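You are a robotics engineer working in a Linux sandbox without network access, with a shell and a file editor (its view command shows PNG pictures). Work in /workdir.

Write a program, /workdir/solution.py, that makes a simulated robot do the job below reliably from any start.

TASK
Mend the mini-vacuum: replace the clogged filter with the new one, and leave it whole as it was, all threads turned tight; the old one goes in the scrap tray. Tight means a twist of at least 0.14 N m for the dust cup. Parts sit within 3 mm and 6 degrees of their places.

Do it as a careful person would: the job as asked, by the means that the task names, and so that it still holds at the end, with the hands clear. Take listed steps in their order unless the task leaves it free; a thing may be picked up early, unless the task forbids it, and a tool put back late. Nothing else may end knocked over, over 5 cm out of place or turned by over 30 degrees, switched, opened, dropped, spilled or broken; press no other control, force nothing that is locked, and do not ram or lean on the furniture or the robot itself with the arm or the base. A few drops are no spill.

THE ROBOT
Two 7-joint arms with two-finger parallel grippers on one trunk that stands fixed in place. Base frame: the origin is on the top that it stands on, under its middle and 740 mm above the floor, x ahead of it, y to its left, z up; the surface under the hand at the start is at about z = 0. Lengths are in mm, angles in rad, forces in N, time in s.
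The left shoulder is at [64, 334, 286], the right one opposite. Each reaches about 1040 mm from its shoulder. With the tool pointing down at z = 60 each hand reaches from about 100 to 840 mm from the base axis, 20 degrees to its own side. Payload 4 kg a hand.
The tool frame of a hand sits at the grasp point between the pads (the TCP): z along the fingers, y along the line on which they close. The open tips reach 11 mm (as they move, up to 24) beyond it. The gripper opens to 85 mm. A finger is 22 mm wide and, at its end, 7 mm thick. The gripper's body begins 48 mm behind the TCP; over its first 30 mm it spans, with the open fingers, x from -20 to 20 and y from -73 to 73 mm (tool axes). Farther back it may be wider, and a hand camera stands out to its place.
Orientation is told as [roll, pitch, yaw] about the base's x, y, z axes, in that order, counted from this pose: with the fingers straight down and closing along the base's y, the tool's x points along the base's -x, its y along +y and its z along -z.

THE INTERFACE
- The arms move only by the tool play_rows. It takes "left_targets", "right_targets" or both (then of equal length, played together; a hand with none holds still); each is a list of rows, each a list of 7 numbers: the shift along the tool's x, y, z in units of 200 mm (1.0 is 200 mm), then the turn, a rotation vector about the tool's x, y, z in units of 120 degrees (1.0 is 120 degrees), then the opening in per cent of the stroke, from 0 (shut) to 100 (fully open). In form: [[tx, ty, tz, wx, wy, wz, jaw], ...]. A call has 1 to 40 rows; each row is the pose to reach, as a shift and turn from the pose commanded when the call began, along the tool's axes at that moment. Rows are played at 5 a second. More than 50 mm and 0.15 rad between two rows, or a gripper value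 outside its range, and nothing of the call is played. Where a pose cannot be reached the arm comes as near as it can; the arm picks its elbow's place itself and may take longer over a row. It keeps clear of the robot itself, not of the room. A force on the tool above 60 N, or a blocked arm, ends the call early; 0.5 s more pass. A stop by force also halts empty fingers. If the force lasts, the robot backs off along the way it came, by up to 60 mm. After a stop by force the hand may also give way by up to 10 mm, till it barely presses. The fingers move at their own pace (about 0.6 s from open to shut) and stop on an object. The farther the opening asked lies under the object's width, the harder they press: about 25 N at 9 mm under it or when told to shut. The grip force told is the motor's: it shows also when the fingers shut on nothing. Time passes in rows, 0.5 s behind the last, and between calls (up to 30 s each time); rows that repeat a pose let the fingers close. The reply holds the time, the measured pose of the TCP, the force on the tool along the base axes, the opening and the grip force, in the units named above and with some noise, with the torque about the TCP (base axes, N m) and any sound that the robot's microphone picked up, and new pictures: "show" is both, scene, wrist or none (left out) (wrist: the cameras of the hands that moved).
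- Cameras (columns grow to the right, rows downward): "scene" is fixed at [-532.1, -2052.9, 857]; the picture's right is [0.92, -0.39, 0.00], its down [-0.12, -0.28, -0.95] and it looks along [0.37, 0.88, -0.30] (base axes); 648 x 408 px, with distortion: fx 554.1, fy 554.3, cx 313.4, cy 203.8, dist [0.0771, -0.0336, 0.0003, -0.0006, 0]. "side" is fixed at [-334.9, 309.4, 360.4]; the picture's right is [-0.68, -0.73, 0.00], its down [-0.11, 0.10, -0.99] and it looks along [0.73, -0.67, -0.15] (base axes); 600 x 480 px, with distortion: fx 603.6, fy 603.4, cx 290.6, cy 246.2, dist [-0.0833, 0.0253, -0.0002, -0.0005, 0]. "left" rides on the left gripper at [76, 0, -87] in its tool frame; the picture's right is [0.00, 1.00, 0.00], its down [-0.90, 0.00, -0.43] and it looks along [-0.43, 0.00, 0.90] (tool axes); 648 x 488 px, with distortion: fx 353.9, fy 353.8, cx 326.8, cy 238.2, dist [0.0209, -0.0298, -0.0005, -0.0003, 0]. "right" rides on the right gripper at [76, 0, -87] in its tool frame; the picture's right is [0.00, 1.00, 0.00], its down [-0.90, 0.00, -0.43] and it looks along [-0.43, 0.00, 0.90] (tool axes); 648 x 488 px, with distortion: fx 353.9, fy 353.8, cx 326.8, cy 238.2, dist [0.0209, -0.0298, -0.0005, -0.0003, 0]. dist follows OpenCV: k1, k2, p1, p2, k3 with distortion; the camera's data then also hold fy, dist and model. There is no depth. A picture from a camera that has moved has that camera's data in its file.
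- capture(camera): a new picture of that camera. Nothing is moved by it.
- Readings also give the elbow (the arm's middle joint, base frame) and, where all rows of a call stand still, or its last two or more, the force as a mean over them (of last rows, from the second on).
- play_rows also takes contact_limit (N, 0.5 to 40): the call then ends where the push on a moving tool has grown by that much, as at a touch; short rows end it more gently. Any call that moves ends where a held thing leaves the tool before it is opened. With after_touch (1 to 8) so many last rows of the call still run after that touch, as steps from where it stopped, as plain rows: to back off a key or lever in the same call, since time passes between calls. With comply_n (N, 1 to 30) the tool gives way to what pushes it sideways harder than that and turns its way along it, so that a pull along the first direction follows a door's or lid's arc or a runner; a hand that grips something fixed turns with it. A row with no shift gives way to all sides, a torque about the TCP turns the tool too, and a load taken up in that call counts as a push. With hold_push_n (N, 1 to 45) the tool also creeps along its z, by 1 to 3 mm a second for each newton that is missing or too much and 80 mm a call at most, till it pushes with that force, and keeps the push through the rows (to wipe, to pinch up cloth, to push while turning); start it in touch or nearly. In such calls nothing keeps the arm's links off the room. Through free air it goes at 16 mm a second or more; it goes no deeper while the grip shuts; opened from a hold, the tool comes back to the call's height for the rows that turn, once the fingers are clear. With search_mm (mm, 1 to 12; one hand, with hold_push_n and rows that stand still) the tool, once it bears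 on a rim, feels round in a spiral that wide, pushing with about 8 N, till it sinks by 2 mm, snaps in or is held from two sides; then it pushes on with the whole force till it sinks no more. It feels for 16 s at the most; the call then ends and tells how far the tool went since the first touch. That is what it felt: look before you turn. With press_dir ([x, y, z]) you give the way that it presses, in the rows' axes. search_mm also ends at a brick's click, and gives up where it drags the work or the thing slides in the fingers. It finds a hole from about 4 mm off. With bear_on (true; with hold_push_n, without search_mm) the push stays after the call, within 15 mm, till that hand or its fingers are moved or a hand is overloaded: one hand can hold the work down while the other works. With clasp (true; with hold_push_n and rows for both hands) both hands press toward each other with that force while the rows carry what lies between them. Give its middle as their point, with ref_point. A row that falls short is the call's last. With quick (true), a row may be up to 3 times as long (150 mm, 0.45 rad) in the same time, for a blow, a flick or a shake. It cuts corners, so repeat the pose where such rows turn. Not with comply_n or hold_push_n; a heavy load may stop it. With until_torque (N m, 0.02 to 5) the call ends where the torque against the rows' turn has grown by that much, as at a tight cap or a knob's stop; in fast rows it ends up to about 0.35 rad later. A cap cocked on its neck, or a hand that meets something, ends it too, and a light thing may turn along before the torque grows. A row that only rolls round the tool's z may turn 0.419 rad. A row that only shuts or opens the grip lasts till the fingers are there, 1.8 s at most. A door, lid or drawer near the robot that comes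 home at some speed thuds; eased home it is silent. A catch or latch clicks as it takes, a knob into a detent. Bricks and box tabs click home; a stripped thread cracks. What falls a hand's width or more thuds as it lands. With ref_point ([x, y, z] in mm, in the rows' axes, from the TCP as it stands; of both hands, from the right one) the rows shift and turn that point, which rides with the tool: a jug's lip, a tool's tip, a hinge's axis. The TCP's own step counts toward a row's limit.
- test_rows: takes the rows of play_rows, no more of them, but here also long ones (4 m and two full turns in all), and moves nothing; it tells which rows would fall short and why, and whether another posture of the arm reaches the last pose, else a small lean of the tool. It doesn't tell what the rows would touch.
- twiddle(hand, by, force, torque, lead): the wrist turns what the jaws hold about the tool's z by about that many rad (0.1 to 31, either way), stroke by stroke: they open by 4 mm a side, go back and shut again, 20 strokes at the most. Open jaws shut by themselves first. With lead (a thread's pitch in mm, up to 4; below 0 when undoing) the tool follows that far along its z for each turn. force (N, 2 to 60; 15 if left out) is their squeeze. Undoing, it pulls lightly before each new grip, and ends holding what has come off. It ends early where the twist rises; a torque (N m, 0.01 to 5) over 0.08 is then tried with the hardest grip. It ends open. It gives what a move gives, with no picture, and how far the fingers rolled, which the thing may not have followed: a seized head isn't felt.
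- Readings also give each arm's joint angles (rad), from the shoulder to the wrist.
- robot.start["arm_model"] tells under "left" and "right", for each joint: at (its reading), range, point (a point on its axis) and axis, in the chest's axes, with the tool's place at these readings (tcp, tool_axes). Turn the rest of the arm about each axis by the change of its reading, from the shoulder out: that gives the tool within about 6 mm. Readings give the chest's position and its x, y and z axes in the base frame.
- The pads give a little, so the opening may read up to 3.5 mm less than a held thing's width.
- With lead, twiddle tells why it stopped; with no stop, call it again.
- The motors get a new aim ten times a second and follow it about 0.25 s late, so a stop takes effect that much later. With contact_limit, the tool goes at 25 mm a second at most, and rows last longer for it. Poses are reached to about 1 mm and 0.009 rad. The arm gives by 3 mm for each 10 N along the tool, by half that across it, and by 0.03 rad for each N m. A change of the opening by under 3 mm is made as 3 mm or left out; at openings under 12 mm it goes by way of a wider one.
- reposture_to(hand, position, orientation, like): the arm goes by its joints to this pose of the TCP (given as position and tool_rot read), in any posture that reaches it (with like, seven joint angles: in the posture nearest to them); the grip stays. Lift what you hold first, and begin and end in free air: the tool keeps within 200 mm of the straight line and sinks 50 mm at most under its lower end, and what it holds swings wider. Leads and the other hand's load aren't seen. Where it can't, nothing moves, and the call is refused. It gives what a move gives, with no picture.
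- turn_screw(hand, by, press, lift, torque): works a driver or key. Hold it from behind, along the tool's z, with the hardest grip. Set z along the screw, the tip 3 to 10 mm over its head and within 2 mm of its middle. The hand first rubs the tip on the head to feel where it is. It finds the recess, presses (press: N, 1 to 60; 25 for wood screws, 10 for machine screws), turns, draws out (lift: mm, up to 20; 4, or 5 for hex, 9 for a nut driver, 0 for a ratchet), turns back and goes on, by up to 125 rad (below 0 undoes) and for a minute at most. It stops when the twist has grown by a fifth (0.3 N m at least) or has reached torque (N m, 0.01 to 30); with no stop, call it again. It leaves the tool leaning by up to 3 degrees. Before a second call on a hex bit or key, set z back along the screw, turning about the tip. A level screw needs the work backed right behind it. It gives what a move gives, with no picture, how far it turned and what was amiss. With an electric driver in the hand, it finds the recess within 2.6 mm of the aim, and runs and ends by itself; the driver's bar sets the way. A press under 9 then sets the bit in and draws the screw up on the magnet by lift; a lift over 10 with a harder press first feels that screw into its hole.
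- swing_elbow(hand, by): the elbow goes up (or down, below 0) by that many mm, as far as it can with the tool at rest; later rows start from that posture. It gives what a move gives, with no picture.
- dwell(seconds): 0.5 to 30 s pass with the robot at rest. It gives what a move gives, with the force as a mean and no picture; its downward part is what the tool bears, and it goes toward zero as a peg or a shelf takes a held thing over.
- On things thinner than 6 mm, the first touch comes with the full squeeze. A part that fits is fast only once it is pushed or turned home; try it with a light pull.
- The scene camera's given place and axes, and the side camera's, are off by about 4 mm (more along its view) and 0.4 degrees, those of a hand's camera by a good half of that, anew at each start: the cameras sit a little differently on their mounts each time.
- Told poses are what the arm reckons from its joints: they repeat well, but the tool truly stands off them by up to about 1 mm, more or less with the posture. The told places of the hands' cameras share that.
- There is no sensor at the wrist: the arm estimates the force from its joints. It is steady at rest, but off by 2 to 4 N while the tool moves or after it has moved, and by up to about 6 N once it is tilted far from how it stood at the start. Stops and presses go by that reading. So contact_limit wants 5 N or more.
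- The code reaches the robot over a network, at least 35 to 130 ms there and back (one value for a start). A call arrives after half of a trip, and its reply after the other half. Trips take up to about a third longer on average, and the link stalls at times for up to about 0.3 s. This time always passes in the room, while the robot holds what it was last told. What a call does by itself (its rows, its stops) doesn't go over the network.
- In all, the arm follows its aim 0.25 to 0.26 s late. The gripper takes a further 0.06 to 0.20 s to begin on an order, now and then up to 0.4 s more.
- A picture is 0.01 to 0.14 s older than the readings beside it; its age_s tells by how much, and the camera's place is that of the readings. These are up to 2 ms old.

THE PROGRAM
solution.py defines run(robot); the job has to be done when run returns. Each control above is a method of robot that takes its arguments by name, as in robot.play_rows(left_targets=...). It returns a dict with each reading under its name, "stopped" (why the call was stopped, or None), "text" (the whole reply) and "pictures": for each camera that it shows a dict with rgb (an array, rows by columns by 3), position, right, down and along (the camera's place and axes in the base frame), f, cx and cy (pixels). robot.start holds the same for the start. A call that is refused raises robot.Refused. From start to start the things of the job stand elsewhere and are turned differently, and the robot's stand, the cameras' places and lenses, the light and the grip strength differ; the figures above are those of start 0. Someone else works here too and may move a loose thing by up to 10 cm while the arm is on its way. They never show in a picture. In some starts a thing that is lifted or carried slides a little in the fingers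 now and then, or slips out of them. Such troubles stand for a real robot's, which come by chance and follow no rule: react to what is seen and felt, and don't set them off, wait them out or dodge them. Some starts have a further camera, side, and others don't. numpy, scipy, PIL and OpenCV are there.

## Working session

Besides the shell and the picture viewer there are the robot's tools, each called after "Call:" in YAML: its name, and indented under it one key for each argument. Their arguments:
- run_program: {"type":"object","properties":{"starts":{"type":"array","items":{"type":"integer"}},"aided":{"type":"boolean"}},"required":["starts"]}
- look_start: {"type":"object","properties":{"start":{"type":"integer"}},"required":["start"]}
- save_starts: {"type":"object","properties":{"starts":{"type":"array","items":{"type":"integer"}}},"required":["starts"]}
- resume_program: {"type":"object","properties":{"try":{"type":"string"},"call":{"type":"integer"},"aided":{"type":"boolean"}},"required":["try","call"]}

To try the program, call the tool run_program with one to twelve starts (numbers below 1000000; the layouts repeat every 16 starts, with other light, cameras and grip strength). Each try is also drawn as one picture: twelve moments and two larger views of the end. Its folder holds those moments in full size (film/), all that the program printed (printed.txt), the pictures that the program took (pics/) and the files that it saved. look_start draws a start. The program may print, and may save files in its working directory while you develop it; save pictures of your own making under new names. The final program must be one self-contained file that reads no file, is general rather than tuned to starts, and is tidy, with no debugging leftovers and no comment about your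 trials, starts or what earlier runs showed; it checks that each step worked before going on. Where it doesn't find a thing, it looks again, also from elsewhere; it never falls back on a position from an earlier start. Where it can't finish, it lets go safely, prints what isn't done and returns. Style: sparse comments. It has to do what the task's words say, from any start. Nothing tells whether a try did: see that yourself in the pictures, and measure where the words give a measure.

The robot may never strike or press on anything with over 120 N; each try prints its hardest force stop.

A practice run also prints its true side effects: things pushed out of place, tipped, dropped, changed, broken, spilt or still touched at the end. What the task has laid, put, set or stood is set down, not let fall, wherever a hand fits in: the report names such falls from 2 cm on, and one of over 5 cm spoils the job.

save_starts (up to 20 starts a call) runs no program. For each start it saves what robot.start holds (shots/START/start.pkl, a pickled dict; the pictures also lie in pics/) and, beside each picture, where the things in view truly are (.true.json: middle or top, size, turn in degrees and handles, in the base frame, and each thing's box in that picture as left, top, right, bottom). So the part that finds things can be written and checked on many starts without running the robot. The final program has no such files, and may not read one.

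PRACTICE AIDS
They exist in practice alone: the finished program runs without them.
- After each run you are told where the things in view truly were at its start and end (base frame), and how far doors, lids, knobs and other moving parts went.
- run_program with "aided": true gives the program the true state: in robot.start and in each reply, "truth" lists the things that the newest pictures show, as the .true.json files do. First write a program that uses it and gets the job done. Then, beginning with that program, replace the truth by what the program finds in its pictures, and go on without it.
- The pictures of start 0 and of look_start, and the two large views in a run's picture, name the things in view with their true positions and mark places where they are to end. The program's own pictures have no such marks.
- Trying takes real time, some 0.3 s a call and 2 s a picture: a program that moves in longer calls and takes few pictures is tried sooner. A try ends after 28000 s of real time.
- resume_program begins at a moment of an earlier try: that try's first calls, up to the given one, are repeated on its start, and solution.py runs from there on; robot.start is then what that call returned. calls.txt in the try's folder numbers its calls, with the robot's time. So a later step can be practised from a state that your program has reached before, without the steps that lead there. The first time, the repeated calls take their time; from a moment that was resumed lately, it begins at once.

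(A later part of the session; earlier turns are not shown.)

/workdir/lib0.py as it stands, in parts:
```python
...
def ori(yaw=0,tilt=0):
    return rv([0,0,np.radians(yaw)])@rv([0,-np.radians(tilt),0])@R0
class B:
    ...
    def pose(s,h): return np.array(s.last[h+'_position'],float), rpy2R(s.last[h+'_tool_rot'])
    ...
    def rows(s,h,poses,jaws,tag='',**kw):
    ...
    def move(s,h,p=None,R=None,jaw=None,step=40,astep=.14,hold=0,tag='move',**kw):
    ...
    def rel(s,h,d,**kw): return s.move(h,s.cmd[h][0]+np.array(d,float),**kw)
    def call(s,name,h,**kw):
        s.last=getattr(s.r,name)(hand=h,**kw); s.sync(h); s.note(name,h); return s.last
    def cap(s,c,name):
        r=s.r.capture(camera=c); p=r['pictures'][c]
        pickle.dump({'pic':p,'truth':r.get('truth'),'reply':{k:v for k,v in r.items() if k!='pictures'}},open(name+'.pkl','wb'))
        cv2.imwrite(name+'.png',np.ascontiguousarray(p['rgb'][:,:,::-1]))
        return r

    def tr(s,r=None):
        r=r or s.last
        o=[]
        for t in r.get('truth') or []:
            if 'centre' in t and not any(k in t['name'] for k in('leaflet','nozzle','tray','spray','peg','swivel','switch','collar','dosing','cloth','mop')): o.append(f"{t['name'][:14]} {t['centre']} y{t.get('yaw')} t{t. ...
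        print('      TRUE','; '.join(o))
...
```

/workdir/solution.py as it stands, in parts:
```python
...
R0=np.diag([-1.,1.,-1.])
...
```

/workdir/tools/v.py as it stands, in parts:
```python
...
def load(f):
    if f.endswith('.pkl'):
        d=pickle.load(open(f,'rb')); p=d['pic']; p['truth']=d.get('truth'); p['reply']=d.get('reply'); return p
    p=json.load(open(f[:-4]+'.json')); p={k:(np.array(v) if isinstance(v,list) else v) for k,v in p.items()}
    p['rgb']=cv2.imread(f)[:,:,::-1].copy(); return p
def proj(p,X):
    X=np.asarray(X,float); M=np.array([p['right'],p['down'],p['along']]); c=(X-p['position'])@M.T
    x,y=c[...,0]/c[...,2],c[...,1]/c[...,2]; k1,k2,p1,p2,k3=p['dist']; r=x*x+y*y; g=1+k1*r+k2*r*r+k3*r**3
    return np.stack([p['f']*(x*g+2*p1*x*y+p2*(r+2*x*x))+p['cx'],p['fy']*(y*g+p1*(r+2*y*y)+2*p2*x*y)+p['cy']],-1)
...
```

View /workdir/view/z.png

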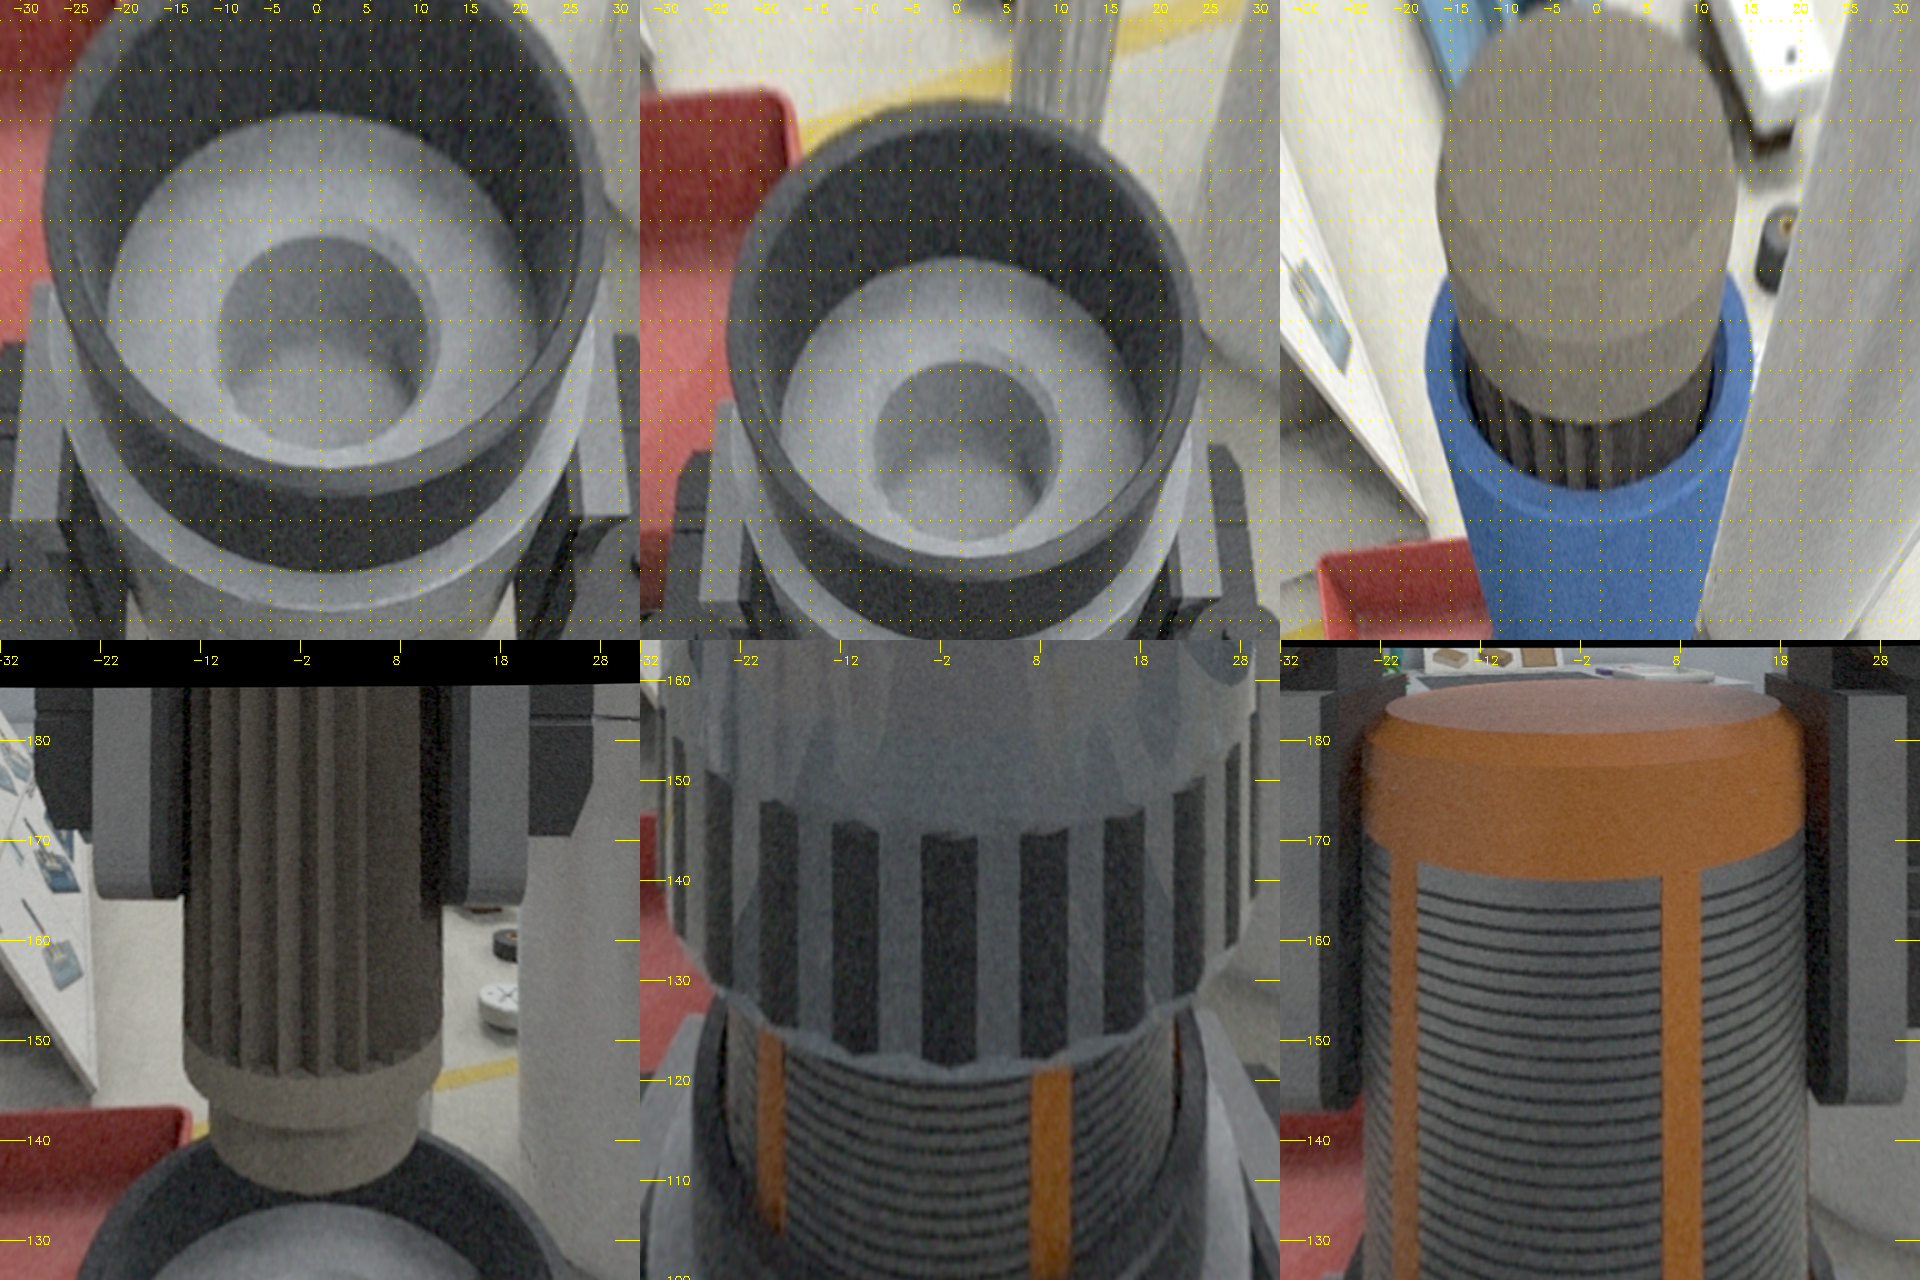

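```bash
cd /workdir
cat > ex.py <<'E'
def settle(b,p,R,n=2):
    for k in range(n):
        e=np.array(p)-b.pose('right')[0]
        if np.abs(e).max()<.25: break
        b.move('right',b.cmd['right'][0]+e,hold=1,tag='settle')
def run(robot):
    b=B(robot)
    b.jaw={'left':0,'right':70}
    R=ori(70,0)
    b.move('right',[400.9,-190.5,240],R); b.move('right',[400.9,-190.5,47.2],step=30,hold=1); settle(b,[400.9,-190.5,47.2],R)
    b.move('right',jaw=0,hold=4)
    b.move('right',[400.9,-190.5,240],R); b.move('right',[229.9,-199.7,240],R); b.move('right',[229.9,-199.7,213],R); settle(b,[229.9,-199.7,213],R)
    b.move('right',b.cmd['right'][0]-[0,0,55],step=5,contact_limit=5); b.tr(b.cap('left','l0'))
    b.move('right',jaw=70,hold=3)
    b.rel('right',[0,0,120]); b.move('right',[400.9,-279.6,285],ori(0,0)); b.move('right',[400.9,-279.6,85.6],step=30); settle(b,[400.9,-279.6,85.6],R)
    b.move('right',jaw=0,hold=4)
    b.rel('right',[0,0,200]); b.move('right',[228.8,-199.8,285],ori(70,0)); b.move('right',[228.8,-199.8,225],step=15); settle(b,[228.8,-199.8,225],R)
    b.tr(b.cap('left','l1'))
    b.move('right',b.cmd['right'][0]-[0,0,25],step=3,contact_limit=5); b.tr(b.cap('left','l2'))
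    r=b.call('twiddle','right',by=14.0,force=25,lead=4,torque=.2); b.tr(b.cap('left','l3'))
E
cat lib0.py ex.py > solution.py
```

```text
(no output)
```

Call:
resume_program:
  try: "012_start0"
  call: 55
  aided: true

```text
start 0: the program ran to its end; ended at 214 s after 29 calls; force stops 0; side effects: sv motor is still touched; picture: runs/014_start0/film.png
truly, at the start (base frame, mm): vacuum motor unit middle [230.0, -200.0, 69.0], turned -90.0 degrees; new filter middle [144.0, -363.0, 30.0], turned -21.0 degrees; dust cup middle [230.0, -200.0, 168.0], turned -90.0 degrees; crevice nozzle middle [230.0, -200.0, 227.0], turned -90.0 degrees; scrap top [274.0, -344.0, 4.0], turned -104.0 degrees; light switch rocker middle [685.0, -650.0, 453.0], turned to 7.0 degrees (shut -7.0, open 7.0); mophead leaflet middle [339.0, -660.0, 133.0], turned -90.0 degrees; green spray head middle [385.0, 9.0, 56.0], turned -90.0 degrees; blue spray head middle [310.0, 9.0, 56.0], turned -90.0 degrees; scrap tray middle [274.0, -344.0, 15.0], turned -104.0 degrees; yellow spray head middle [235.0, 9.0, 56.0], turned -90.0 degrees; vacuum leaflet middle [563.0, -239.0, 133.0], turned -90.0 degrees; peg board middle [310.0, 5.0, 26.0], turned -90.0 degrees; swivel post middle [120.0, -450.0, 28.0], turned 0.0 degrees
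truly, at the end (base frame, mm): vacuum motor unit middle [229.0, -200.0, 69.0], turned -91.0 degrees; new filter middle [144.0, -363.0, 30.0], turned -21.0 degrees; foam sleeve middle [229.0, -200.0, 140.0], turned -91.0 degrees; mesh shroud middle [229.0, -199.0, 148.0], turned -91.0 degrees; dust cup middle [229.0, -200.0, 168.0], turned 74.0 degrees; crevice nozzle middle [229.0, -200.0, 227.0], turned 74.0 degrees; clogged filter middle [229.0, -200.0, 140.0], turned -91.0 degrees; scrap top [274.0, -344.0, 4.0], turned -104.0 degrees; scrap tray middle [274.0, -344.0, 15.0], turned -104.0 degrees; yellow spray head middle [235.0, 9.0, 56.0], turned -90.0 degrees; dosing cup middle [155.0, -5.0, 28.0], turned -90.0 degrees; blue spray head middle [310.0, 9.0, 56.0], turned -90.0 degrees; peg board middle [310.0, 5.0, 26.0], turned -90.0 degrees; green spray head middle [385.0, 9.0, 56.0], turned -90.0 degrees; swivel post middle [120.0, -450.0, 28.0], turned 0.0 degrees; cloth gripper middle [40.0, -450.0, 8.0], turned -90.0 degrees
truly, parts that move: light switch rocker turns from -7 (shut) to 7 (open) degrees: 7 at the start, 7 to 7 on the way, 7 at the end
[-0.5, 0.4, 1.7] T=[-0.03, -0.08, -0.02] o=70.8 ff=0.1 q7=1.916
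[settle] t=156.3 p=[401.2, -280.1, 85.9] r=[0.0, 0.005, -0.002] F=[-0.1, 0.3, 0.9] T=[-0.06, -0.02, 0.02] o=70.8 ff=0.0 q7=1.918
[settle] t=157.3 p=[400.9, -279.3, 85.7] r=[0.0, 0.007, -0.002] F=[-0.1, 1.3, 0.5] T=[-0.15, -0.05, 0.04] o=70.8 ff=0.0 q7=1.916
[move] t=159.4 p=[401.0, -279.2, 85.7] r=[0.0, 0.007, -0.002] F=[-0.2, 0.8, 0.5] T=[-0.12, -0.12, 0.06] o=56.0 ff=24.7 q7=1.915
[move] t=161.0 p=[400.3, -279.0, 285.9] r=[0.0, 0.0, -0.002] F=[1.0, 2.0, 0.3] T=[-0.42, 0.3, -0.08] o=56.0 ff=25.0 q7=2.217
[move] t=163.4 p=[229.0, -200.4, 284.9] r=[0.0, -0.004, 1.225] F=[1.1, 0.4, 0.2] T=[-0.11, 0.28, -0.04] o=56.0 ff=25.0 q7=2.681
[move] t=164.8 p=[229.2, -200.3, 224.7] r=[0.0, -0.003, 1.222] F=[-0.3, 1.4, 1.6] T=[-0.36, 0.04, -0.07] o=56.0 ff=25.0 q7=2.621
[settle] t=165.8 p=[229.2, -200.3, 224.9] r=[0.002, -0.003, 1.222] F=[-0.5, 1.3, 1.5] T=[-0.34, 0.02, -0.06] o=56.0 ff=24.9 q7=2.623
[settle] t=166.8 p=[228.5, -199.0, 225.0] r=[0.0, -0.003, 1.222] F=[-0.9, 0.4, 0.9] T=[-0.18, -0.07, -0.1] o=56.0 ff=25.4 q7=2.62
      TRUE vacuum motor u [229.0, -200.0, 69.0] y-91.0 t0; new filter [144.0, -363.0, 30.0] y-21.0 t0; foam sleeve [229.0, -200.0, 140.0] y-91.0 t0; mesh shroud [229.0, -199.0, 148.0] y-91.0 t0; dust cup [228.0, -199.0, 189.0] y-108.0 t1; clogged filter [229.0, -200.0, 140.0] y-91.0 t0
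[move] t=169.0 p=[229.1, -199.6, 209.9] r=[0.0, -0.003, 1.222] F=[-0.2, -1.0, 1.2] T=[-0.03, -0.14, -0.16] o=56.0 ff=24.6 q7=2.599
       ["stopped in row 7 (right hand): the force on the tool changed by as much as was asked; the commanded pose now lies on the row's line, as far along as the tool got"]
      TRUE vacuum motor u [229.0, -200.0, 69.0] y-91.0 t0; new filter [144.0, -363.0, 30.0] y-21.0 t0; foam sleeve [229.0, -200.0, 140.0] y-91.0 t0; mesh shroud [229.0, -199.0, 148.0] y-91.0 t0; dust cup [229.0, -200.0, 174.0] y-108.0 t0; clogged filter [229.0, -200.0, 140.0] y-91.0 t0
[twiddle] t=213.4 p=[229.2, -200.2, 204.9] r=[0.0, 0.009, -0.82] F=[-1.0, 0.4, 1.1] T=[-0.23, -0.14, -0.02] o=69.6 ff=0.1 q7=0.525
       ['fingers rolled: 9.233', 'strokes: 5', 'stopped: the twist at the wrist rose to the torque asked for']
      TRUE vacuum motor u [229.0, -200.0, 69.0] y-91.0 t0; new filter [144.0, -363.0, 30.0] y-21.0 t0; foam sleeve [229.0, -200.0, 140.0] y-91.0 t0; mesh shroud [229.0, -199.0, 148.0] y-91.0 t0; dust cup [229.0, -200.0, 168.0] y74.0 t0; clogged filter [229.0, -200.0, 140.0] y-91.0 t0
```

```bash
cd /workdir && tail -8 runs/014_start0/calls.txt; grep -v TRUE runs/014_start0/printed.txt | sed -n 8,14p | cut -c1-150
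cat > ex.py <<'E'
def run(robot):
    b=B(robot)
    b.jaw={'left':0,'right':0}
    y=70+25
    b.move('right',[229.1,-199.8,225],ori(y,0),hold=1)
    b.move('right',b.cmd['right'][0]-[0,0,25],step=3,contact_limit=5); b.tr(b.cap('left','l2'))
    z=b.pose('right')[0][2]
    def turn(d,tag):
        nonlocal y,z
        n=int(np.ceil(abs(d)/20)); P=[(np.array([229.1,-199.8,z-4*d/360*k/n]),ori(y-d*k/n,0)) for k in range(1,n+1)]
        y-=d; z-=4*d/360
        P=[(np.array([229.1,-199.8,p[2]]),R) for p,R in P]
        return P
    def roll(d,hold=0,**kw):
        nonlocal y,z
        for part in ([d] if abs(d)<170 else [d/2,d/2]):
            P=turn(part,''); P+=[P[-1]]*hold
            b.rows('right',P,[0]*len(P),tag=f'y{y}',**kw)
    b.cmd['right']=(np.array([229.1,-199.8,z]),ori(y,0))
    roll(260); b.tr(b.cap('left','l3'))
    b.move('right',jaw=68,hold=3)
    for k in range(2): y+=140; b.move('right',R=ori(y,0),astep=.4)
    b.move('right',jaw=0,hold=3)
    roll(255,2); b.tr(b.cap('left','l4'))
    for k in range(14):
        roll(3,3); b.tr(b.cap('left','l5'))
E
python3 - <<'E'
s=open('/workdir/lib0.py').read()
s=s.replace("('leaflet','nozzle'","('leaflet','filter','sleeve','shroud','nozzle'")
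open('/workdir/lib0.py','w').write(s)
E
cat lib0.py ex.py > solution.py
```

```text
77 164.8 s play_rows
78 165.8 s play_rows
79 166.8 s play_rows
80 166.9 s capture
81 169.0 s play_rows
82 169.2 s capture
83 213.4 s twiddle
84 213.5 s capture
[move] t=142.6 p=[229.5, -199.3, 213.0] r=[0.0, -0.001, 1.22] F=[-0.7, 1.1, 1.4] T=[-0.17, -0.05, -0.07] o=42.8 ff=24.8 q7=2.601
[settle] t=143.6 p=[230.4, -199.9, 213.2] r=[0.0, 0.0, 1.22] F=[-0.1, 0.6, 0.6] T=[-0.05, -0.01, -0.11] o=42.8 ff=25.4 q7=2.602
[settle] t=144.7 p=[229.5, -199.4, 213.2] r=[0.0, 0.0, 1.22] F=[-0.3, 1.3, 0.5] T=[-0.21, 0.02, -0.09] o=42.8 ff=24.6 q7=2.601
[move] t=147.6 p=[229.4, -198.9, 164.6] r=[0.0, 0.0, 1.22] F=[-0.9, 1.3, 3.7] T=[-0.36, -0.14, -0.1] o=42.8 ff=24.8 q7=2.515
       ["stopped in row 11 (right hand): the force on the tool changed by as much as was asked; the commanded pose now lies on the row's line, as far 
[move] t=149.3 p=[229.5, -198.9, 164.6] r=[0.0, -0.001, 1.22] F=[-0.6, 1.2, 2.8] T=[-0.36, -0.14, -0.1] o=70.8 ff=0.2 q7=2.515
[move] t=150.8 p=[229.5, -199.8, 284.6] r=[0.0, -0.003, 1.22] F=[-0.7, 2.1, 1.8] T=[-0.35, 0.03, 0.04] o=70.8 ff=0.1 q7=2.67
```

Call:
resume_program:
  try: "014_start0"
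  call: 80
  aided: true

```text
start 0: the program ran to its end; ended at 211 s after 41 calls; force stops 0; side effects: sv motor is still touched; sv cup is still touched; picture: runs/015_start0/film.png
truly, at the start (base frame, mm): vacuum motor unit middle [230.0, -200.0, 69.0], turned -90.0 degrees; new filter middle [144.0, -363.0, 30.0], turned -21.0 degrees; dust cup middle [230.0, -200.0, 168.0], turned -90.0 degrees; crevice nozzle middle [230.0, -200.0, 227.0], turned -90.0 degrees; scrap top [274.0, -344.0, 4.0], turned -104.0 degrees; light switch rocker middle [685.0, -650.0, 453.0], turned to 7.0 degrees (shut -7.0, open 7.0); mophead leaflet middle [339.0, -660.0, 133.0], turned -90.0 degrees; green spray head middle [385.0, 9.0, 56.0], turned -90.0 degrees; blue spray head middle [310.0, 9.0, 56.0], turned -90.0 degrees; scrap tray middle [274.0, -344.0, 15.0], turned -104.0 degrees; yellow spray head middle [235.0, 9.0, 56.0], turned -90.0 degrees; vacuum leaflet middle [563.0, -239.0, 133.0], turned -90.0 degrees; peg board middle [310.0, 5.0, 26.0], turned -90.0 degrees; swivel post middle [120.0, -450.0, 28.0], turned 0.0 degrees
truly, at the end (base frame, mm): vacuum motor unit middle [229.0, -200.0, 69.0], turned -100.0 degrees; new filter middle [144.0, -363.0, 30.0], turned -21.0 degrees; foam sleeve middle [230.0, -200.0, 140.0], turned -100.0 degrees; mesh shroud middle [229.0, -199.0, 148.0], turned -100.0 degrees; dust cup middle [229.0, -200.0, 168.0], turned 86.0 degrees; crevice nozzle middle [229.0, -200.0, 227.0], turned 86.0 degrees; clogged filter middle [230.0, -200.0, 140.0], turned -100.0 degrees; scrap top [274.0, -344.0, 4.0], turned -104.0 degrees; scrap tray middle [274.0, -344.0, 15.0], turned -104.0 degrees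; yellow spray head middle [235.0, 9.0, 56.0], turned -90.0 degrees; dosing cup middle [155.0, -5.0, 28.0], turned -90.0 degrees; blue spray head middle [310.0, 9.0, 56.0], turned -90.0 degrees; peg board middle [310.0, 5.0, 26.0], turned -90.0 degrees; green spray head middle [385.0, 9.0, 56.0], turned -90.0 degrees; swivel post middle [120.0, -450.0, 28.0], turned 0.0 degrees; green screw collar middle [155.0, 70.0, 18.0], turned -90.0 degrees
truly, parts that move: light switch rocker turns from -7 (shut) to 7 (open) degrees: 7 at the start, 7 to 7 on the way, 7 at the end
51] F=[-0.3, 1.8, 2.2] T=[-0.4, 0.04, -0.11] o=55.2 ff=24.6 q7=-0.243
      TRUE vacuum motor u [229.0, -200.0, 69.0] y-91.0 t0; dust cup [229.0, -200.0, 168.0] y109.0 t0
[y-155.0] t=197.0 p=[229.1, -200.1, 204.5] r=[0.002, 0.0, -2.702] F=[0.8, 1.1, 0.7] T=[-0.3, 0.08, 0.03] o=55.2 ff=24.7 q7=-0.291
      TRUE vacuum motor u [229.0, -200.0, 69.0] y-91.0 t0; dust cup [229.0, -200.0, 168.0] y107.0 t0
[y-158.0] t=198.5 p=[229.1, -200.1, 204.5] r=[0.002, 0.0, -2.752] F=[0.4, 2.0, 0.9] T=[-0.34, -0.16, 0.15] o=55.2 ff=24.1 q7=-0.342
      TRUE vacuum motor u [229.0, -200.0, 69.0] y-91.0 t0; dust cup [229.0, -200.0, 168.0] y104.0 t0
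[y-161.0] t=200.1 p=[229.1, -200.1, 204.4] r=[0.002, 0.0, -2.803] F=[1.2, 1.1, 1.1] T=[-0.23, 0.04, 0.21] o=55.2 ff=24.8 q7=-0.389
      TRUE vacuum motor u [229.0, -200.0, 69.0] y-91.0 t0; dust cup [229.0, -200.0, 168.0] y101.0 t0
[y-164.0] t=201.6 p=[229.1, -200.1, 204.4] r=[0.002, 0.0, -2.857] F=[-0.6, 0.0, 0.3] T=[0.02, -0.13, 0.23] o=55.2 ff=24.7 q7=-0.443
      TRUE vacuum motor u [229.0, -200.0, 69.0] y-91.0 t0; dust cup [229.0, -200.0, 168.0] y98.0 t0
[y-167.0] t=203.2 p=[229.1, -200.1, 204.4] r=[0.004, 0.0, -2.903] F=[0.3, 0.9, 1.8] T=[-0.23, -0.3, 0.32] o=55.2 ff=24.3 q7=-0.489
      TRUE vacuum motor u [229.0, -200.0, 69.0] y-91.0 t0; dust cup [229.0, -200.0, 168.0] y95.0 t0
[y-170.0] t=204.7 p=[228.9, -200.2, 204.4] r=[0.002, -0.002, -2.946] F=[0.0, 2.0, 1.0] T=[-0.36, -0.16, 0.59] o=55.2 ff=24.6 q7=-0.525
      TRUE vacuum motor u [229.0, -200.0, 69.0] y-94.0 t0; dust cup [229.0, -200.0, 168.0] y93.0 t0
[y-173.0] t=206.3 p=[228.7, -200.2, 204.5] r=[0.002, -0.002, -3.005] F=[1.1, 0.4, 0.9] T=[-0.28, 0.11, 0.15] o=55.2 ff=24.8 q7=-0.585
      TRUE vacuum motor u [229.0, -200.0, 69.0] y-97.0 t0; dust cup [229.0, -200.0, 168.0] y89.0 t0
[y-176.0] t=207.9 p=[228.7, -200.2, 204.5] r=[0.002, -0.002, -3.053] F=[0.8, -0.5, 1.1] T=[0.0, 0.05, 0.36] o=55.2 ff=24.6 q7=-0.632
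      TRUE vacuum motor u [229.0, -200.0, 69.0] y-100.0 t0; dust cup [229.0, -200.0, 168.0] y87.0 t0
[y-179.0] t=209.4 p=[228.6, -200.2, 204.4] r=[0.002, -0.003, -3.102] F=[0.4, 3.1, 1.8] T=[-0.2, 0.27, 0.62] o=55.6 ff=25.3 q7=-0.677
      TRUE vacuum motor u [229.0, -200.0, 69.0] y-101.0 t0; dust cup [229.0, -200.0, 168.0] y86.0 t0
[y-182.0] t=211.0 p=[228.0, -200.1, 204.2] r=[0.002, -0.002, 3.122] F=[1.4, 3.0, 1.2] T=[-0.34, 0.35, 0.4] o=56.0 ff=24.9 q7=-0.742
      TRUE vacuum motor u [229.0, -200.0, 69.0] y-100.0 t0; dust cup [229.0, -200.0, 168.0] y86.0 t0
```

```bash
cd /workdir && head -20 runs/015_start0/printed.txt | cut -c1-150; python3 - <<'E'
import json
E
```

```text
[move] t=168.6 p=[228.8, -200.4, 225.3] r=[0.0, 0.002, 1.655] F=[0.1, 0.6, 0.4] T=[-0.18, 0.02, -0.08] o=56.0 ff=24.9 q7=2.793
[move] t=170.8 p=[228.9, -200.0, 209.9] r=[0.0, 0.002, 1.655] F=[0.9, 1.0, 1.7] T=[-0.13, 0.12, 0.02] o=56.0 ff=25.0 q7=2.772
       ["stopped in row 8 (right hand): the force on the tool changed by as much as was asked; the commanded pose now lies on the row's line, as far a
      TRUE vacuum motor u [229.0, -200.0, 69.0] y-91.0 t0 [56.0, 56.0, 121.0]; dust cup [229.0, -200.0, 174.0] y-84.0 t0 [56.0, 56.0, 100.0]
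[y-35.0] t=173.0 p=[229.1, -200.2, 208.6] r=[0.0, 0.004, -0.614] F=[1.5, 0.4, -0.2] T=[0.1, 0.17, -0.21] o=56.0 ff=25.0 q7=1.527
[y-165.0] t=175.7 p=[228.7, -200.1, 207.1] r=[0.002, -0.004, -2.878] F=[-0.5, 1.6, -1.5] T=[-0.25, -0.1, -0.01] o=56.0 ff=24.7 q7=-0.459
      TRUE vacuum motor u [229.0, -200.0, 69.0] y-91.0 t0; dust cup [229.0, -200.0, 171.0] y17.0 t0
[move] t=177.6 p=[228.6, -200.1, 207.1] r=[0.002, -0.004, -2.878] F=[-0.7, 1.5, -0.2] T=[-0.29, -0.05, -0.03] o=68.0 ff=0.1 q7=-0.459
[move] t=179.9 p=[229.4, -200.7, 207.2] r=[-0.002, 0.0, -0.427] F=[0.8, 1.8, 2.6] T=[-0.3, 0.05, -0.12] o=68.0 ff=0.1 q7=1.065
[move] t=182.2 p=[228.9, -200.3, 207.5] r=[0.0, -0.005, 2.013] F=[-1.2, 1.5, -0.1] T=[-0.23, -0.1, -0.12] o=68.0 ff=0.1 q7=2.705
[move] t=183.8 p=[229.3, -200.2, 207.6] r=[0.0, 0.002, 2.011] F=[-0.5, 0.3, 1.0] T=[-0.16, 0.05, -0.09] o=55.2 ff=24.8 q7=2.704
[y-12.5] t=186.3 p=[228.9, -200.2, 206.0] r=[0.002, 0.002, -0.22] F=[-0.8, -0.2, 0.6] T=[0.12, 0.09, -0.01] o=55.2 ff=25.0 q7=1.653
[y-140.0] t=189.2 p=[229.1, -200.2, 204.7] r=[0.002, -0.002, -2.447] F=[1.6, 0.6, 1.6] T=[-0.11, 0.28, -0.05] o=55.2 ff=24.7 q7=-0.044
      TRUE vacuum motor u [229.0, -200.0, 69.0] y-91.0 t0; dust cup [229.0, -200.0, 169.0] y121.0 t0
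[y-143.0] t=190.8 p=[229.0, -200.2, 204.6] r=[0.002, -0.002, -2.496] F=[0.7, 0.5, 1.8] T=[-0.09, 0.31, -0.17] o=55.2 ff=24.2 q7=-0.093
      TRUE vacuum motor u [229.0, -200.0, 69.0] y-91.0 t0; dust cup [229.0, -200.0, 168.0] y118.0 t0
[y-146.0] t=192.3 p=[229.1, -200.1, 204.6] r=[0.002, -0.002, -2.55] F=[0.2, 2.1, 2.6] T=[-0.26, 0.13, 0.09] o=55.2 ff=24.0 q7=-0.145
      TRUE vacuum motor u [229.0, -200.0, 69.0] y-91.0 t0; dust cup [229.0, -200.0, 168.0] y115.0 t0
[y-149.0] t=193.8 p=[229.1, -200.1, 204.6] r=[0.002, -0.002, -2.595] F=[0.4, 1.8, 3.4] T=[-0.17, 0.01, 0.07] o=55.2 ff=24.2 q7=-0.188
      TRUE vacuum motor u [229.0, -200.0, 69.0] y-91.0 t0; dust cup [229.0, -200.0, 168.0] y113.0 t0
```

```bash
cd /workdir
python3 - <<'E'
s=open('/workdir/lib0.py').read()
s=s.replace("('leaflet','filter','sleeve','shroud','nozzle'","('leaflet','new f','dust','nozzle'")
open('/workdir/lib0.py','w').write(s)
E
cat > ex.py <<'E'
def run(robot):
    b=B(robot)
    b.jaw={'left':0,'right':70}
    C=np.array([229.2,-199.8,0]); R=ori(70,0)
    b.move('left',jaw=85,hold=3)
    b.move('right',C+[0,0,158],jaw=55,step=20,hold=2)
    b.move('right',jaw=0,hold=4)
    b.rel('right',[0,0,66],step=15)
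    b.move('right',[340,-250,230]); b.move('right',[340,-250,50],step=30); b.move('right',[340,-250,30],step=2,contact_limit=5)
    b.move('right',jaw=46,hold=3); b.rel('right',[0,0,190])
    b.move('right',C+[0,0,230]); b.move('right',C+[0,0,160],step=20,hold=2)
    b.move('right',jaw=0,hold=4); b.tr(b.cap('left','l0')); C[:2]=b.pose('right')[0][:2]
    b.rel('right',[0,0,14],step=7,hold=1)
    print('-----')
    for off in [(0,0),(1,0),(0,1),(-1.5,0),(0,-1.5),(2.5,0)]:
        b.move('right',C+[*off,173],hold=1,tag=str(off))
        b.move('right',C+[*off,155],step=2,contact_limit=6)
        if b.pose('right')[0][2]>163:
            b.move('right',hold=2,hold_push_n=8,search_mm=4,tag='search'); b.tr(b.cap('left','l1'))
        b.rel('right',[0,0,12],step=7)
E
cat lib0.py ex.py > solution.py
```

```text
(no output)
```

Call:
resume_program:
  try: "012_start0"
  call: 55
  aided: true

```text
start 0: the program ran to its end; ended at 179 s after 32 calls; force stops 0; side effects: sv clogged is still touched; picture: runs/016_start0/film.png
truly, at the start (base frame, mm): vacuum motor unit middle [230.0, -200.0, 69.0], turned -90.0 degrees; new filter middle [144.0, -363.0, 30.0], turned -21.0 degrees; dust cup middle [230.0, -200.0, 168.0], turned -90.0 degrees; crevice nozzle middle [230.0, -200.0, 227.0], turned -90.0 degrees; scrap top [274.0, -344.0, 4.0], turned -104.0 degrees; light switch rocker middle [685.0, -650.0, 453.0], turned to 7.0 degrees (shut -7.0, open 7.0); mophead leaflet middle [339.0, -660.0, 133.0], turned -90.0 degrees; green spray head middle [385.0, 9.0, 56.0], turned -90.0 degrees; blue spray head middle [310.0, 9.0, 56.0], turned -90.0 degrees; scrap tray middle [274.0, -344.0, 15.0], turned -104.0 degrees; yellow spray head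 middle [235.0, 9.0, 56.0], turned -90.0 degrees; vacuum leaflet middle [563.0, -239.0, 133.0], turned -90.0 degrees; peg board middle [310.0, 5.0, 26.0], turned -90.0 degrees; swivel post middle [120.0, -450.0, 28.0], turned 0.0 degrees
truly, at the end (base frame, mm): vacuum motor unit middle [230.0, -200.0, 69.0], turned -91.0 degrees; new filter middle [144.0, -363.0, 30.0], turned -21.0 degrees; foam sleeve middle [339.0, -250.0, 22.0], turned -91.0 degrees; mesh shroud middle [401.0, -191.0, 30.0], turned -91.0 degrees; dust cup middle [412.0, -291.0, 50.0], turned 180.0 degrees; crevice nozzle middle [412.0, -291.0, 109.0], turned 180.0 degrees; clogged filter middle [231.0, -199.0, 152.0], turned -91.0 degrees; scrap top [274.0, -344.0, 4.0], turned -104.0 degrees; scrap tray middle [274.0, -344.0, 15.0], turned -104.0 degrees; yellow spray head middle [235.0, 9.0, 56.0], turned -90.0 degrees; dosing cup middle [155.0, -5.0, 28.0], turned -90.0 degrees; blue spray head middle [310.0, 9.0, 56.0], turned -90.0 degrees; peg board middle [310.0, 5.0, 26.0], turned -90.0 degrees; green spray head middle [385.0, 9.0, 56.0], turned -90.0 degrees; swivel post middle [120.0, -450.0, 28.0], turned 0.0 degrees; cloth gripper middle [40.0, -450.0, 8.0], turned -90.0 degrees
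truly, parts that move: light switch rocker turns from -7 (shut) to 7 (open) degrees: 7 at the start, 7 to 7 on the way, 7 at the end
ght hand): the force on the tool changed by as much as was asked; the commanded pose now lies on the row's line, as far along as the tool got"]
[move] t=161.8 p=[229.6, -200.2, 171.7] r=[0.0, 0.002, 1.22] F=[0.0, 0.9, 0.7] T=[-0.24, 0.13, -0.15] o=26.0 ff=24.5 q7=2.48
[(0, 1)] t=162.8 p=[229.1, -198.9, 172.5] r=[0.0, 0.004, 1.222] F=[0.2, 0.7, 1.0] T=[-0.13, 0.04, -0.15] o=26.0 ff=24.5 q7=2.478
[move] t=165.1 p=[229.4, -199.6, 159.8] r=[0.0, 0.004, 1.222] F=[0.2, 0.5, 2.5] T=[-0.14, 0.07, -0.02] o=26.0 ff=25.0 q7=2.454
       ["stopped in row 8 (right hand): the force on the tool changed by as much as was asked; the commanded pose now lies on the row's line, as far along as the tool got"]
[move] t=166.1 p=[229.4, -198.7, 172.0] r=[0.0, 0.002, 1.22] F=[0.4, 1.9, 0.4] T=[-0.33, 0.2, -0.03] o=26.0 ff=24.6 q7=2.477
[(-1.5, 0)] t=167.2 p=[227.4, -200.1, 172.9] r=[0.0, 0.002, 1.22] F=[0.3, 2.2, 1.2] T=[-0.27, 0.24, -0.13] o=26.0 ff=24.5 q7=2.475
[move] t=169.5 p=[228.0, -199.7, 159.9] r=[-0.002, 0.004, 1.222] F=[2.1, -1.1, 3.4] T=[0.03, 0.14, -0.13] o=26.0 ff=25.2 q7=2.449
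       ["stopped in row 9 (right hand): the force on the tool changed by as much as was asked; the commanded pose now lies on the row's line, as far along as the tool got"]
[move] t=170.5 p=[227.0, -199.5, 171.9] r=[0.0, 0.002, 1.22] F=[-0.2, 2.0, -0.4] T=[-0.3, 0.11, -0.08] o=26.0 ff=25.2 q7=2.47
[(0, -1.5)] t=171.6 p=[228.1, -201.3, 173.4] r=[0.0, 0.004, 1.22] F=[0.3, 3.8, 0.0] T=[-0.58, 0.19, -0.07] o=26.0 ff=24.9 q7=2.478
[move] t=173.9 p=[228.5, -201.1, 159.6] r=[0.0, 0.002, 1.222] F=[0.9, 0.2, 2.8] T=[-0.06, 0.18, -0.19] o=26.0 ff=25.0 q7=2.45
       ["stopped in row 9 (right hand): the force on the tool changed by as much as was asked; the commanded pose now lies on the row's line, as far along as the tool got"]
[move] t=174.9 p=[228.3, -201.0, 171.6] r=[0.0, 0.002, 1.22] F=[-0.7, 2.0, 1.0] T=[-0.43, -0.11, -0.2] o=26.0 ff=24.4 q7=2.471
[(2.5, 0)] t=175.9 p=[230.9, -199.9, 172.6] r=[0.0, 0.002, 1.222] F=[-1.4, 2.1, 0.0] T=[-0.41, -0.13, -0.05] o=26.0 ff=24.9 q7=2.48
[move] t=178.3 p=[230.0, -200.2, 159.6] r=[0.0, 0.004, 1.222] F=[-0.7, -0.6, 1.6] T=[-0.02, -0.02, 0.03] o=26.0 ff=25.0 q7=2.452
       ["stopped in row 9 (right hand): the force on the tool changed by as much as was asked; the commanded pose now lies on the row's line, as far along as the tool got"]
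[move] t=179.3 p=[230.6, -199.8, 171.8] r=[0.0, 0.002, 1.22] F=[0.2, 1.4, 0.0] T=[-0.31, 0.16, -0.11] o=26.0 ff=24.7 q7=2.475
```

```bash
cd /workdir && d=$(ls -d runs/* | tail -1); sed -n '/l0\|TRUE/,$p' $d/printed.txt | sed 's/ r=\[[^]]*\]//; s/ T=\[[^]]*\]//; s/: the force on.*//' | cut -c1-260
```

```text
      TRUE vacuum motor u [229.0, -200.0, 69.0] y-91.0 t0 [56.0, 56.0, 121.0]; foam sleeve [339.0, -250.0, 22.0] y-91.0 t0 [36.0, 36.0, 44.0]; mesh shroud [401.0, -191.0, 30.0] y-91.0 t0 [43.0, 43.0, 60.0]; clogged filter [229.0, -200.0, 140.0] y-91.0 t0 [26.0
[move] t=153.1 p=[228.9, -199.5, 173.8] F=[-0.6, -0.8, -0.3] o=26.0 ff=25.3 q7=2.485
-----
[(0, 0)] t=154.1 p=[228.4, -200.7, 172.8] F=[-1.5, -0.4, -0.2] o=26.0 ff=24.4 q7=2.484
[move] t=156.4 p=[228.2, -200.0, 159.7] F=[0.1, 1.3, 1.4] o=26.0 ff=24.7 q7=2.456
       ["stopped in row 8 (right hand)
[move] t=157.4 p=[228.1, -200.5, 171.5] F=[-0.4, 3.4, 0.0] o=26.0 ff=25.3 q7=2.478
[(1, 0)] t=158.4 p=[230.0, -200.4, 172.8] F=[-0.5, 1.1, -1.0] o=26.0 ff=25.0 q7=2.487
[move] t=160.8 p=[229.7, -200.1, 159.8] F=[-0.6, 1.3, 2.4] o=26.0 ff=24.8 q7=2.459
       ["stopped in row 9 (right hand)
[move] t=161.8 p=[229.6, -200.2, 171.7] F=[0.0, 0.9, 0.7] o=26.0 ff=24.5 q7=2.48
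[(0, 1)] t=162.8 p=[229.1, -198.9, 172.5] F=[0.2, 0.7, 1.0] o=26.0 ff=24.5 q7=2.478
[move] t=165.1 p=[229.4, -199.6, 159.8] F=[0.2, 0.5, 2.5] o=26.0 ff=25.0 q7=2.454
       ["stopped in row 8 (right hand)
[move] t=166.1 p=[229.4, -198.7, 172.0] F=[0.4, 1.9, 0.4] o=26.0 ff=24.6 q7=2.477
[(-1.5, 0)] t=167.2 p=[227.4, -200.1, 172.9] F=[0.3, 2.2, 1.2] o=26.0 ff=24.5 q7=2.475
[move] t=169.5 p=[228.0, -199.7, 159.9] F=[2.1, -1.1, 3.4] o=26.0 ff=25.2 q7=2.449
       ["stopped in row 9 (right hand)
[move] t=170.5 p=[227.0, -199.5, 171.9] F=[-0.2, 2.0, -0.4] o=26.0 ff=25.2 q7=2.47
[(0, -1.5)] t=171.6 p=[228.1, -201.3, 173.4] F=[0.3, 3.8, 0.0] o=26.0 ff=24.9 q7=2.478
[move] t=173.9 p=[228.5, -201.1, 159.6] F=[0.9, 0.2, 2.8] o=26.0 ff=25.0 q7=2.45
       ["stopped in row 9 (right hand)
[move] t=174.9 p=[228.3, -201.0, 171.6] F=[-0.7, 2.0, 1.0] o=26.0 ff=24.4 q7=2.471
[(2.5, 0)] t=175.9 p=[230.9, -199.9, 172.6] F=[-1.4, 2.1, 0.0] o=26.0 ff=24.9 q7=2.48
[move] t=178.3 p=[230.0, -200.2, 159.6] F=[-0.7, -0.6, 1.6] o=26.0 ff=25.0 q7=2.452
       ["stopped in row 9 (right hand)
[move] t=179.3 p=[230.6, -199.8, 171.8] F=[0.2, 1.4, 0.0] o=26.0 ff=24.7 q7=2.475
```

```bash
cd /workdir
python3 - <<'E'
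import sys; sys.path.insert(0,'tools')
from v import *
p=load('runs/003_start0/top0.pkl')
x=np.arange(-100,600,.7); y=np.arange(-550,150,.7)
X=np.stack([*np.meshgrid(x,y[::-1]),np.zeros((len(y),len(x)))],-1)
out=[]
for f in ['runs/003_start0/top0.pkl','runs/002_start0/vacA.pkl']:
    p=load(f); m=proj(p,X).astype(np.float32); im=cv2.remap(p['rgb'][:,:,::-1].copy(),m[...,0],m[...,1],cv2.INTER_CUBIC)
    for v in range(-100,600,100): cv2.line(im,(int((v+100)/.7),0),(int((v+100)/.7),999),(0,255,255),1); cv2.putText(im,str(v),(int((v+100)/.7),12),0,.5,(0,255,255),1)
    for v in range(-500,150,100): cv2.line(im,(0,int((150-v)/.7)),(999,int((150-v)/.7)),(0,255,255),1); cv2.putText(im,str(v),(0,int((150-v)/.7)),0,.5,(0,255,255),1)
    out.append(im)
cv2.imwrite('view/z.png',cv2.resize(np.hstack(out),None,fx=.8,fy=.8,interpolation=cv2.INTER_AREA))
E
```

```text
(no output)
```

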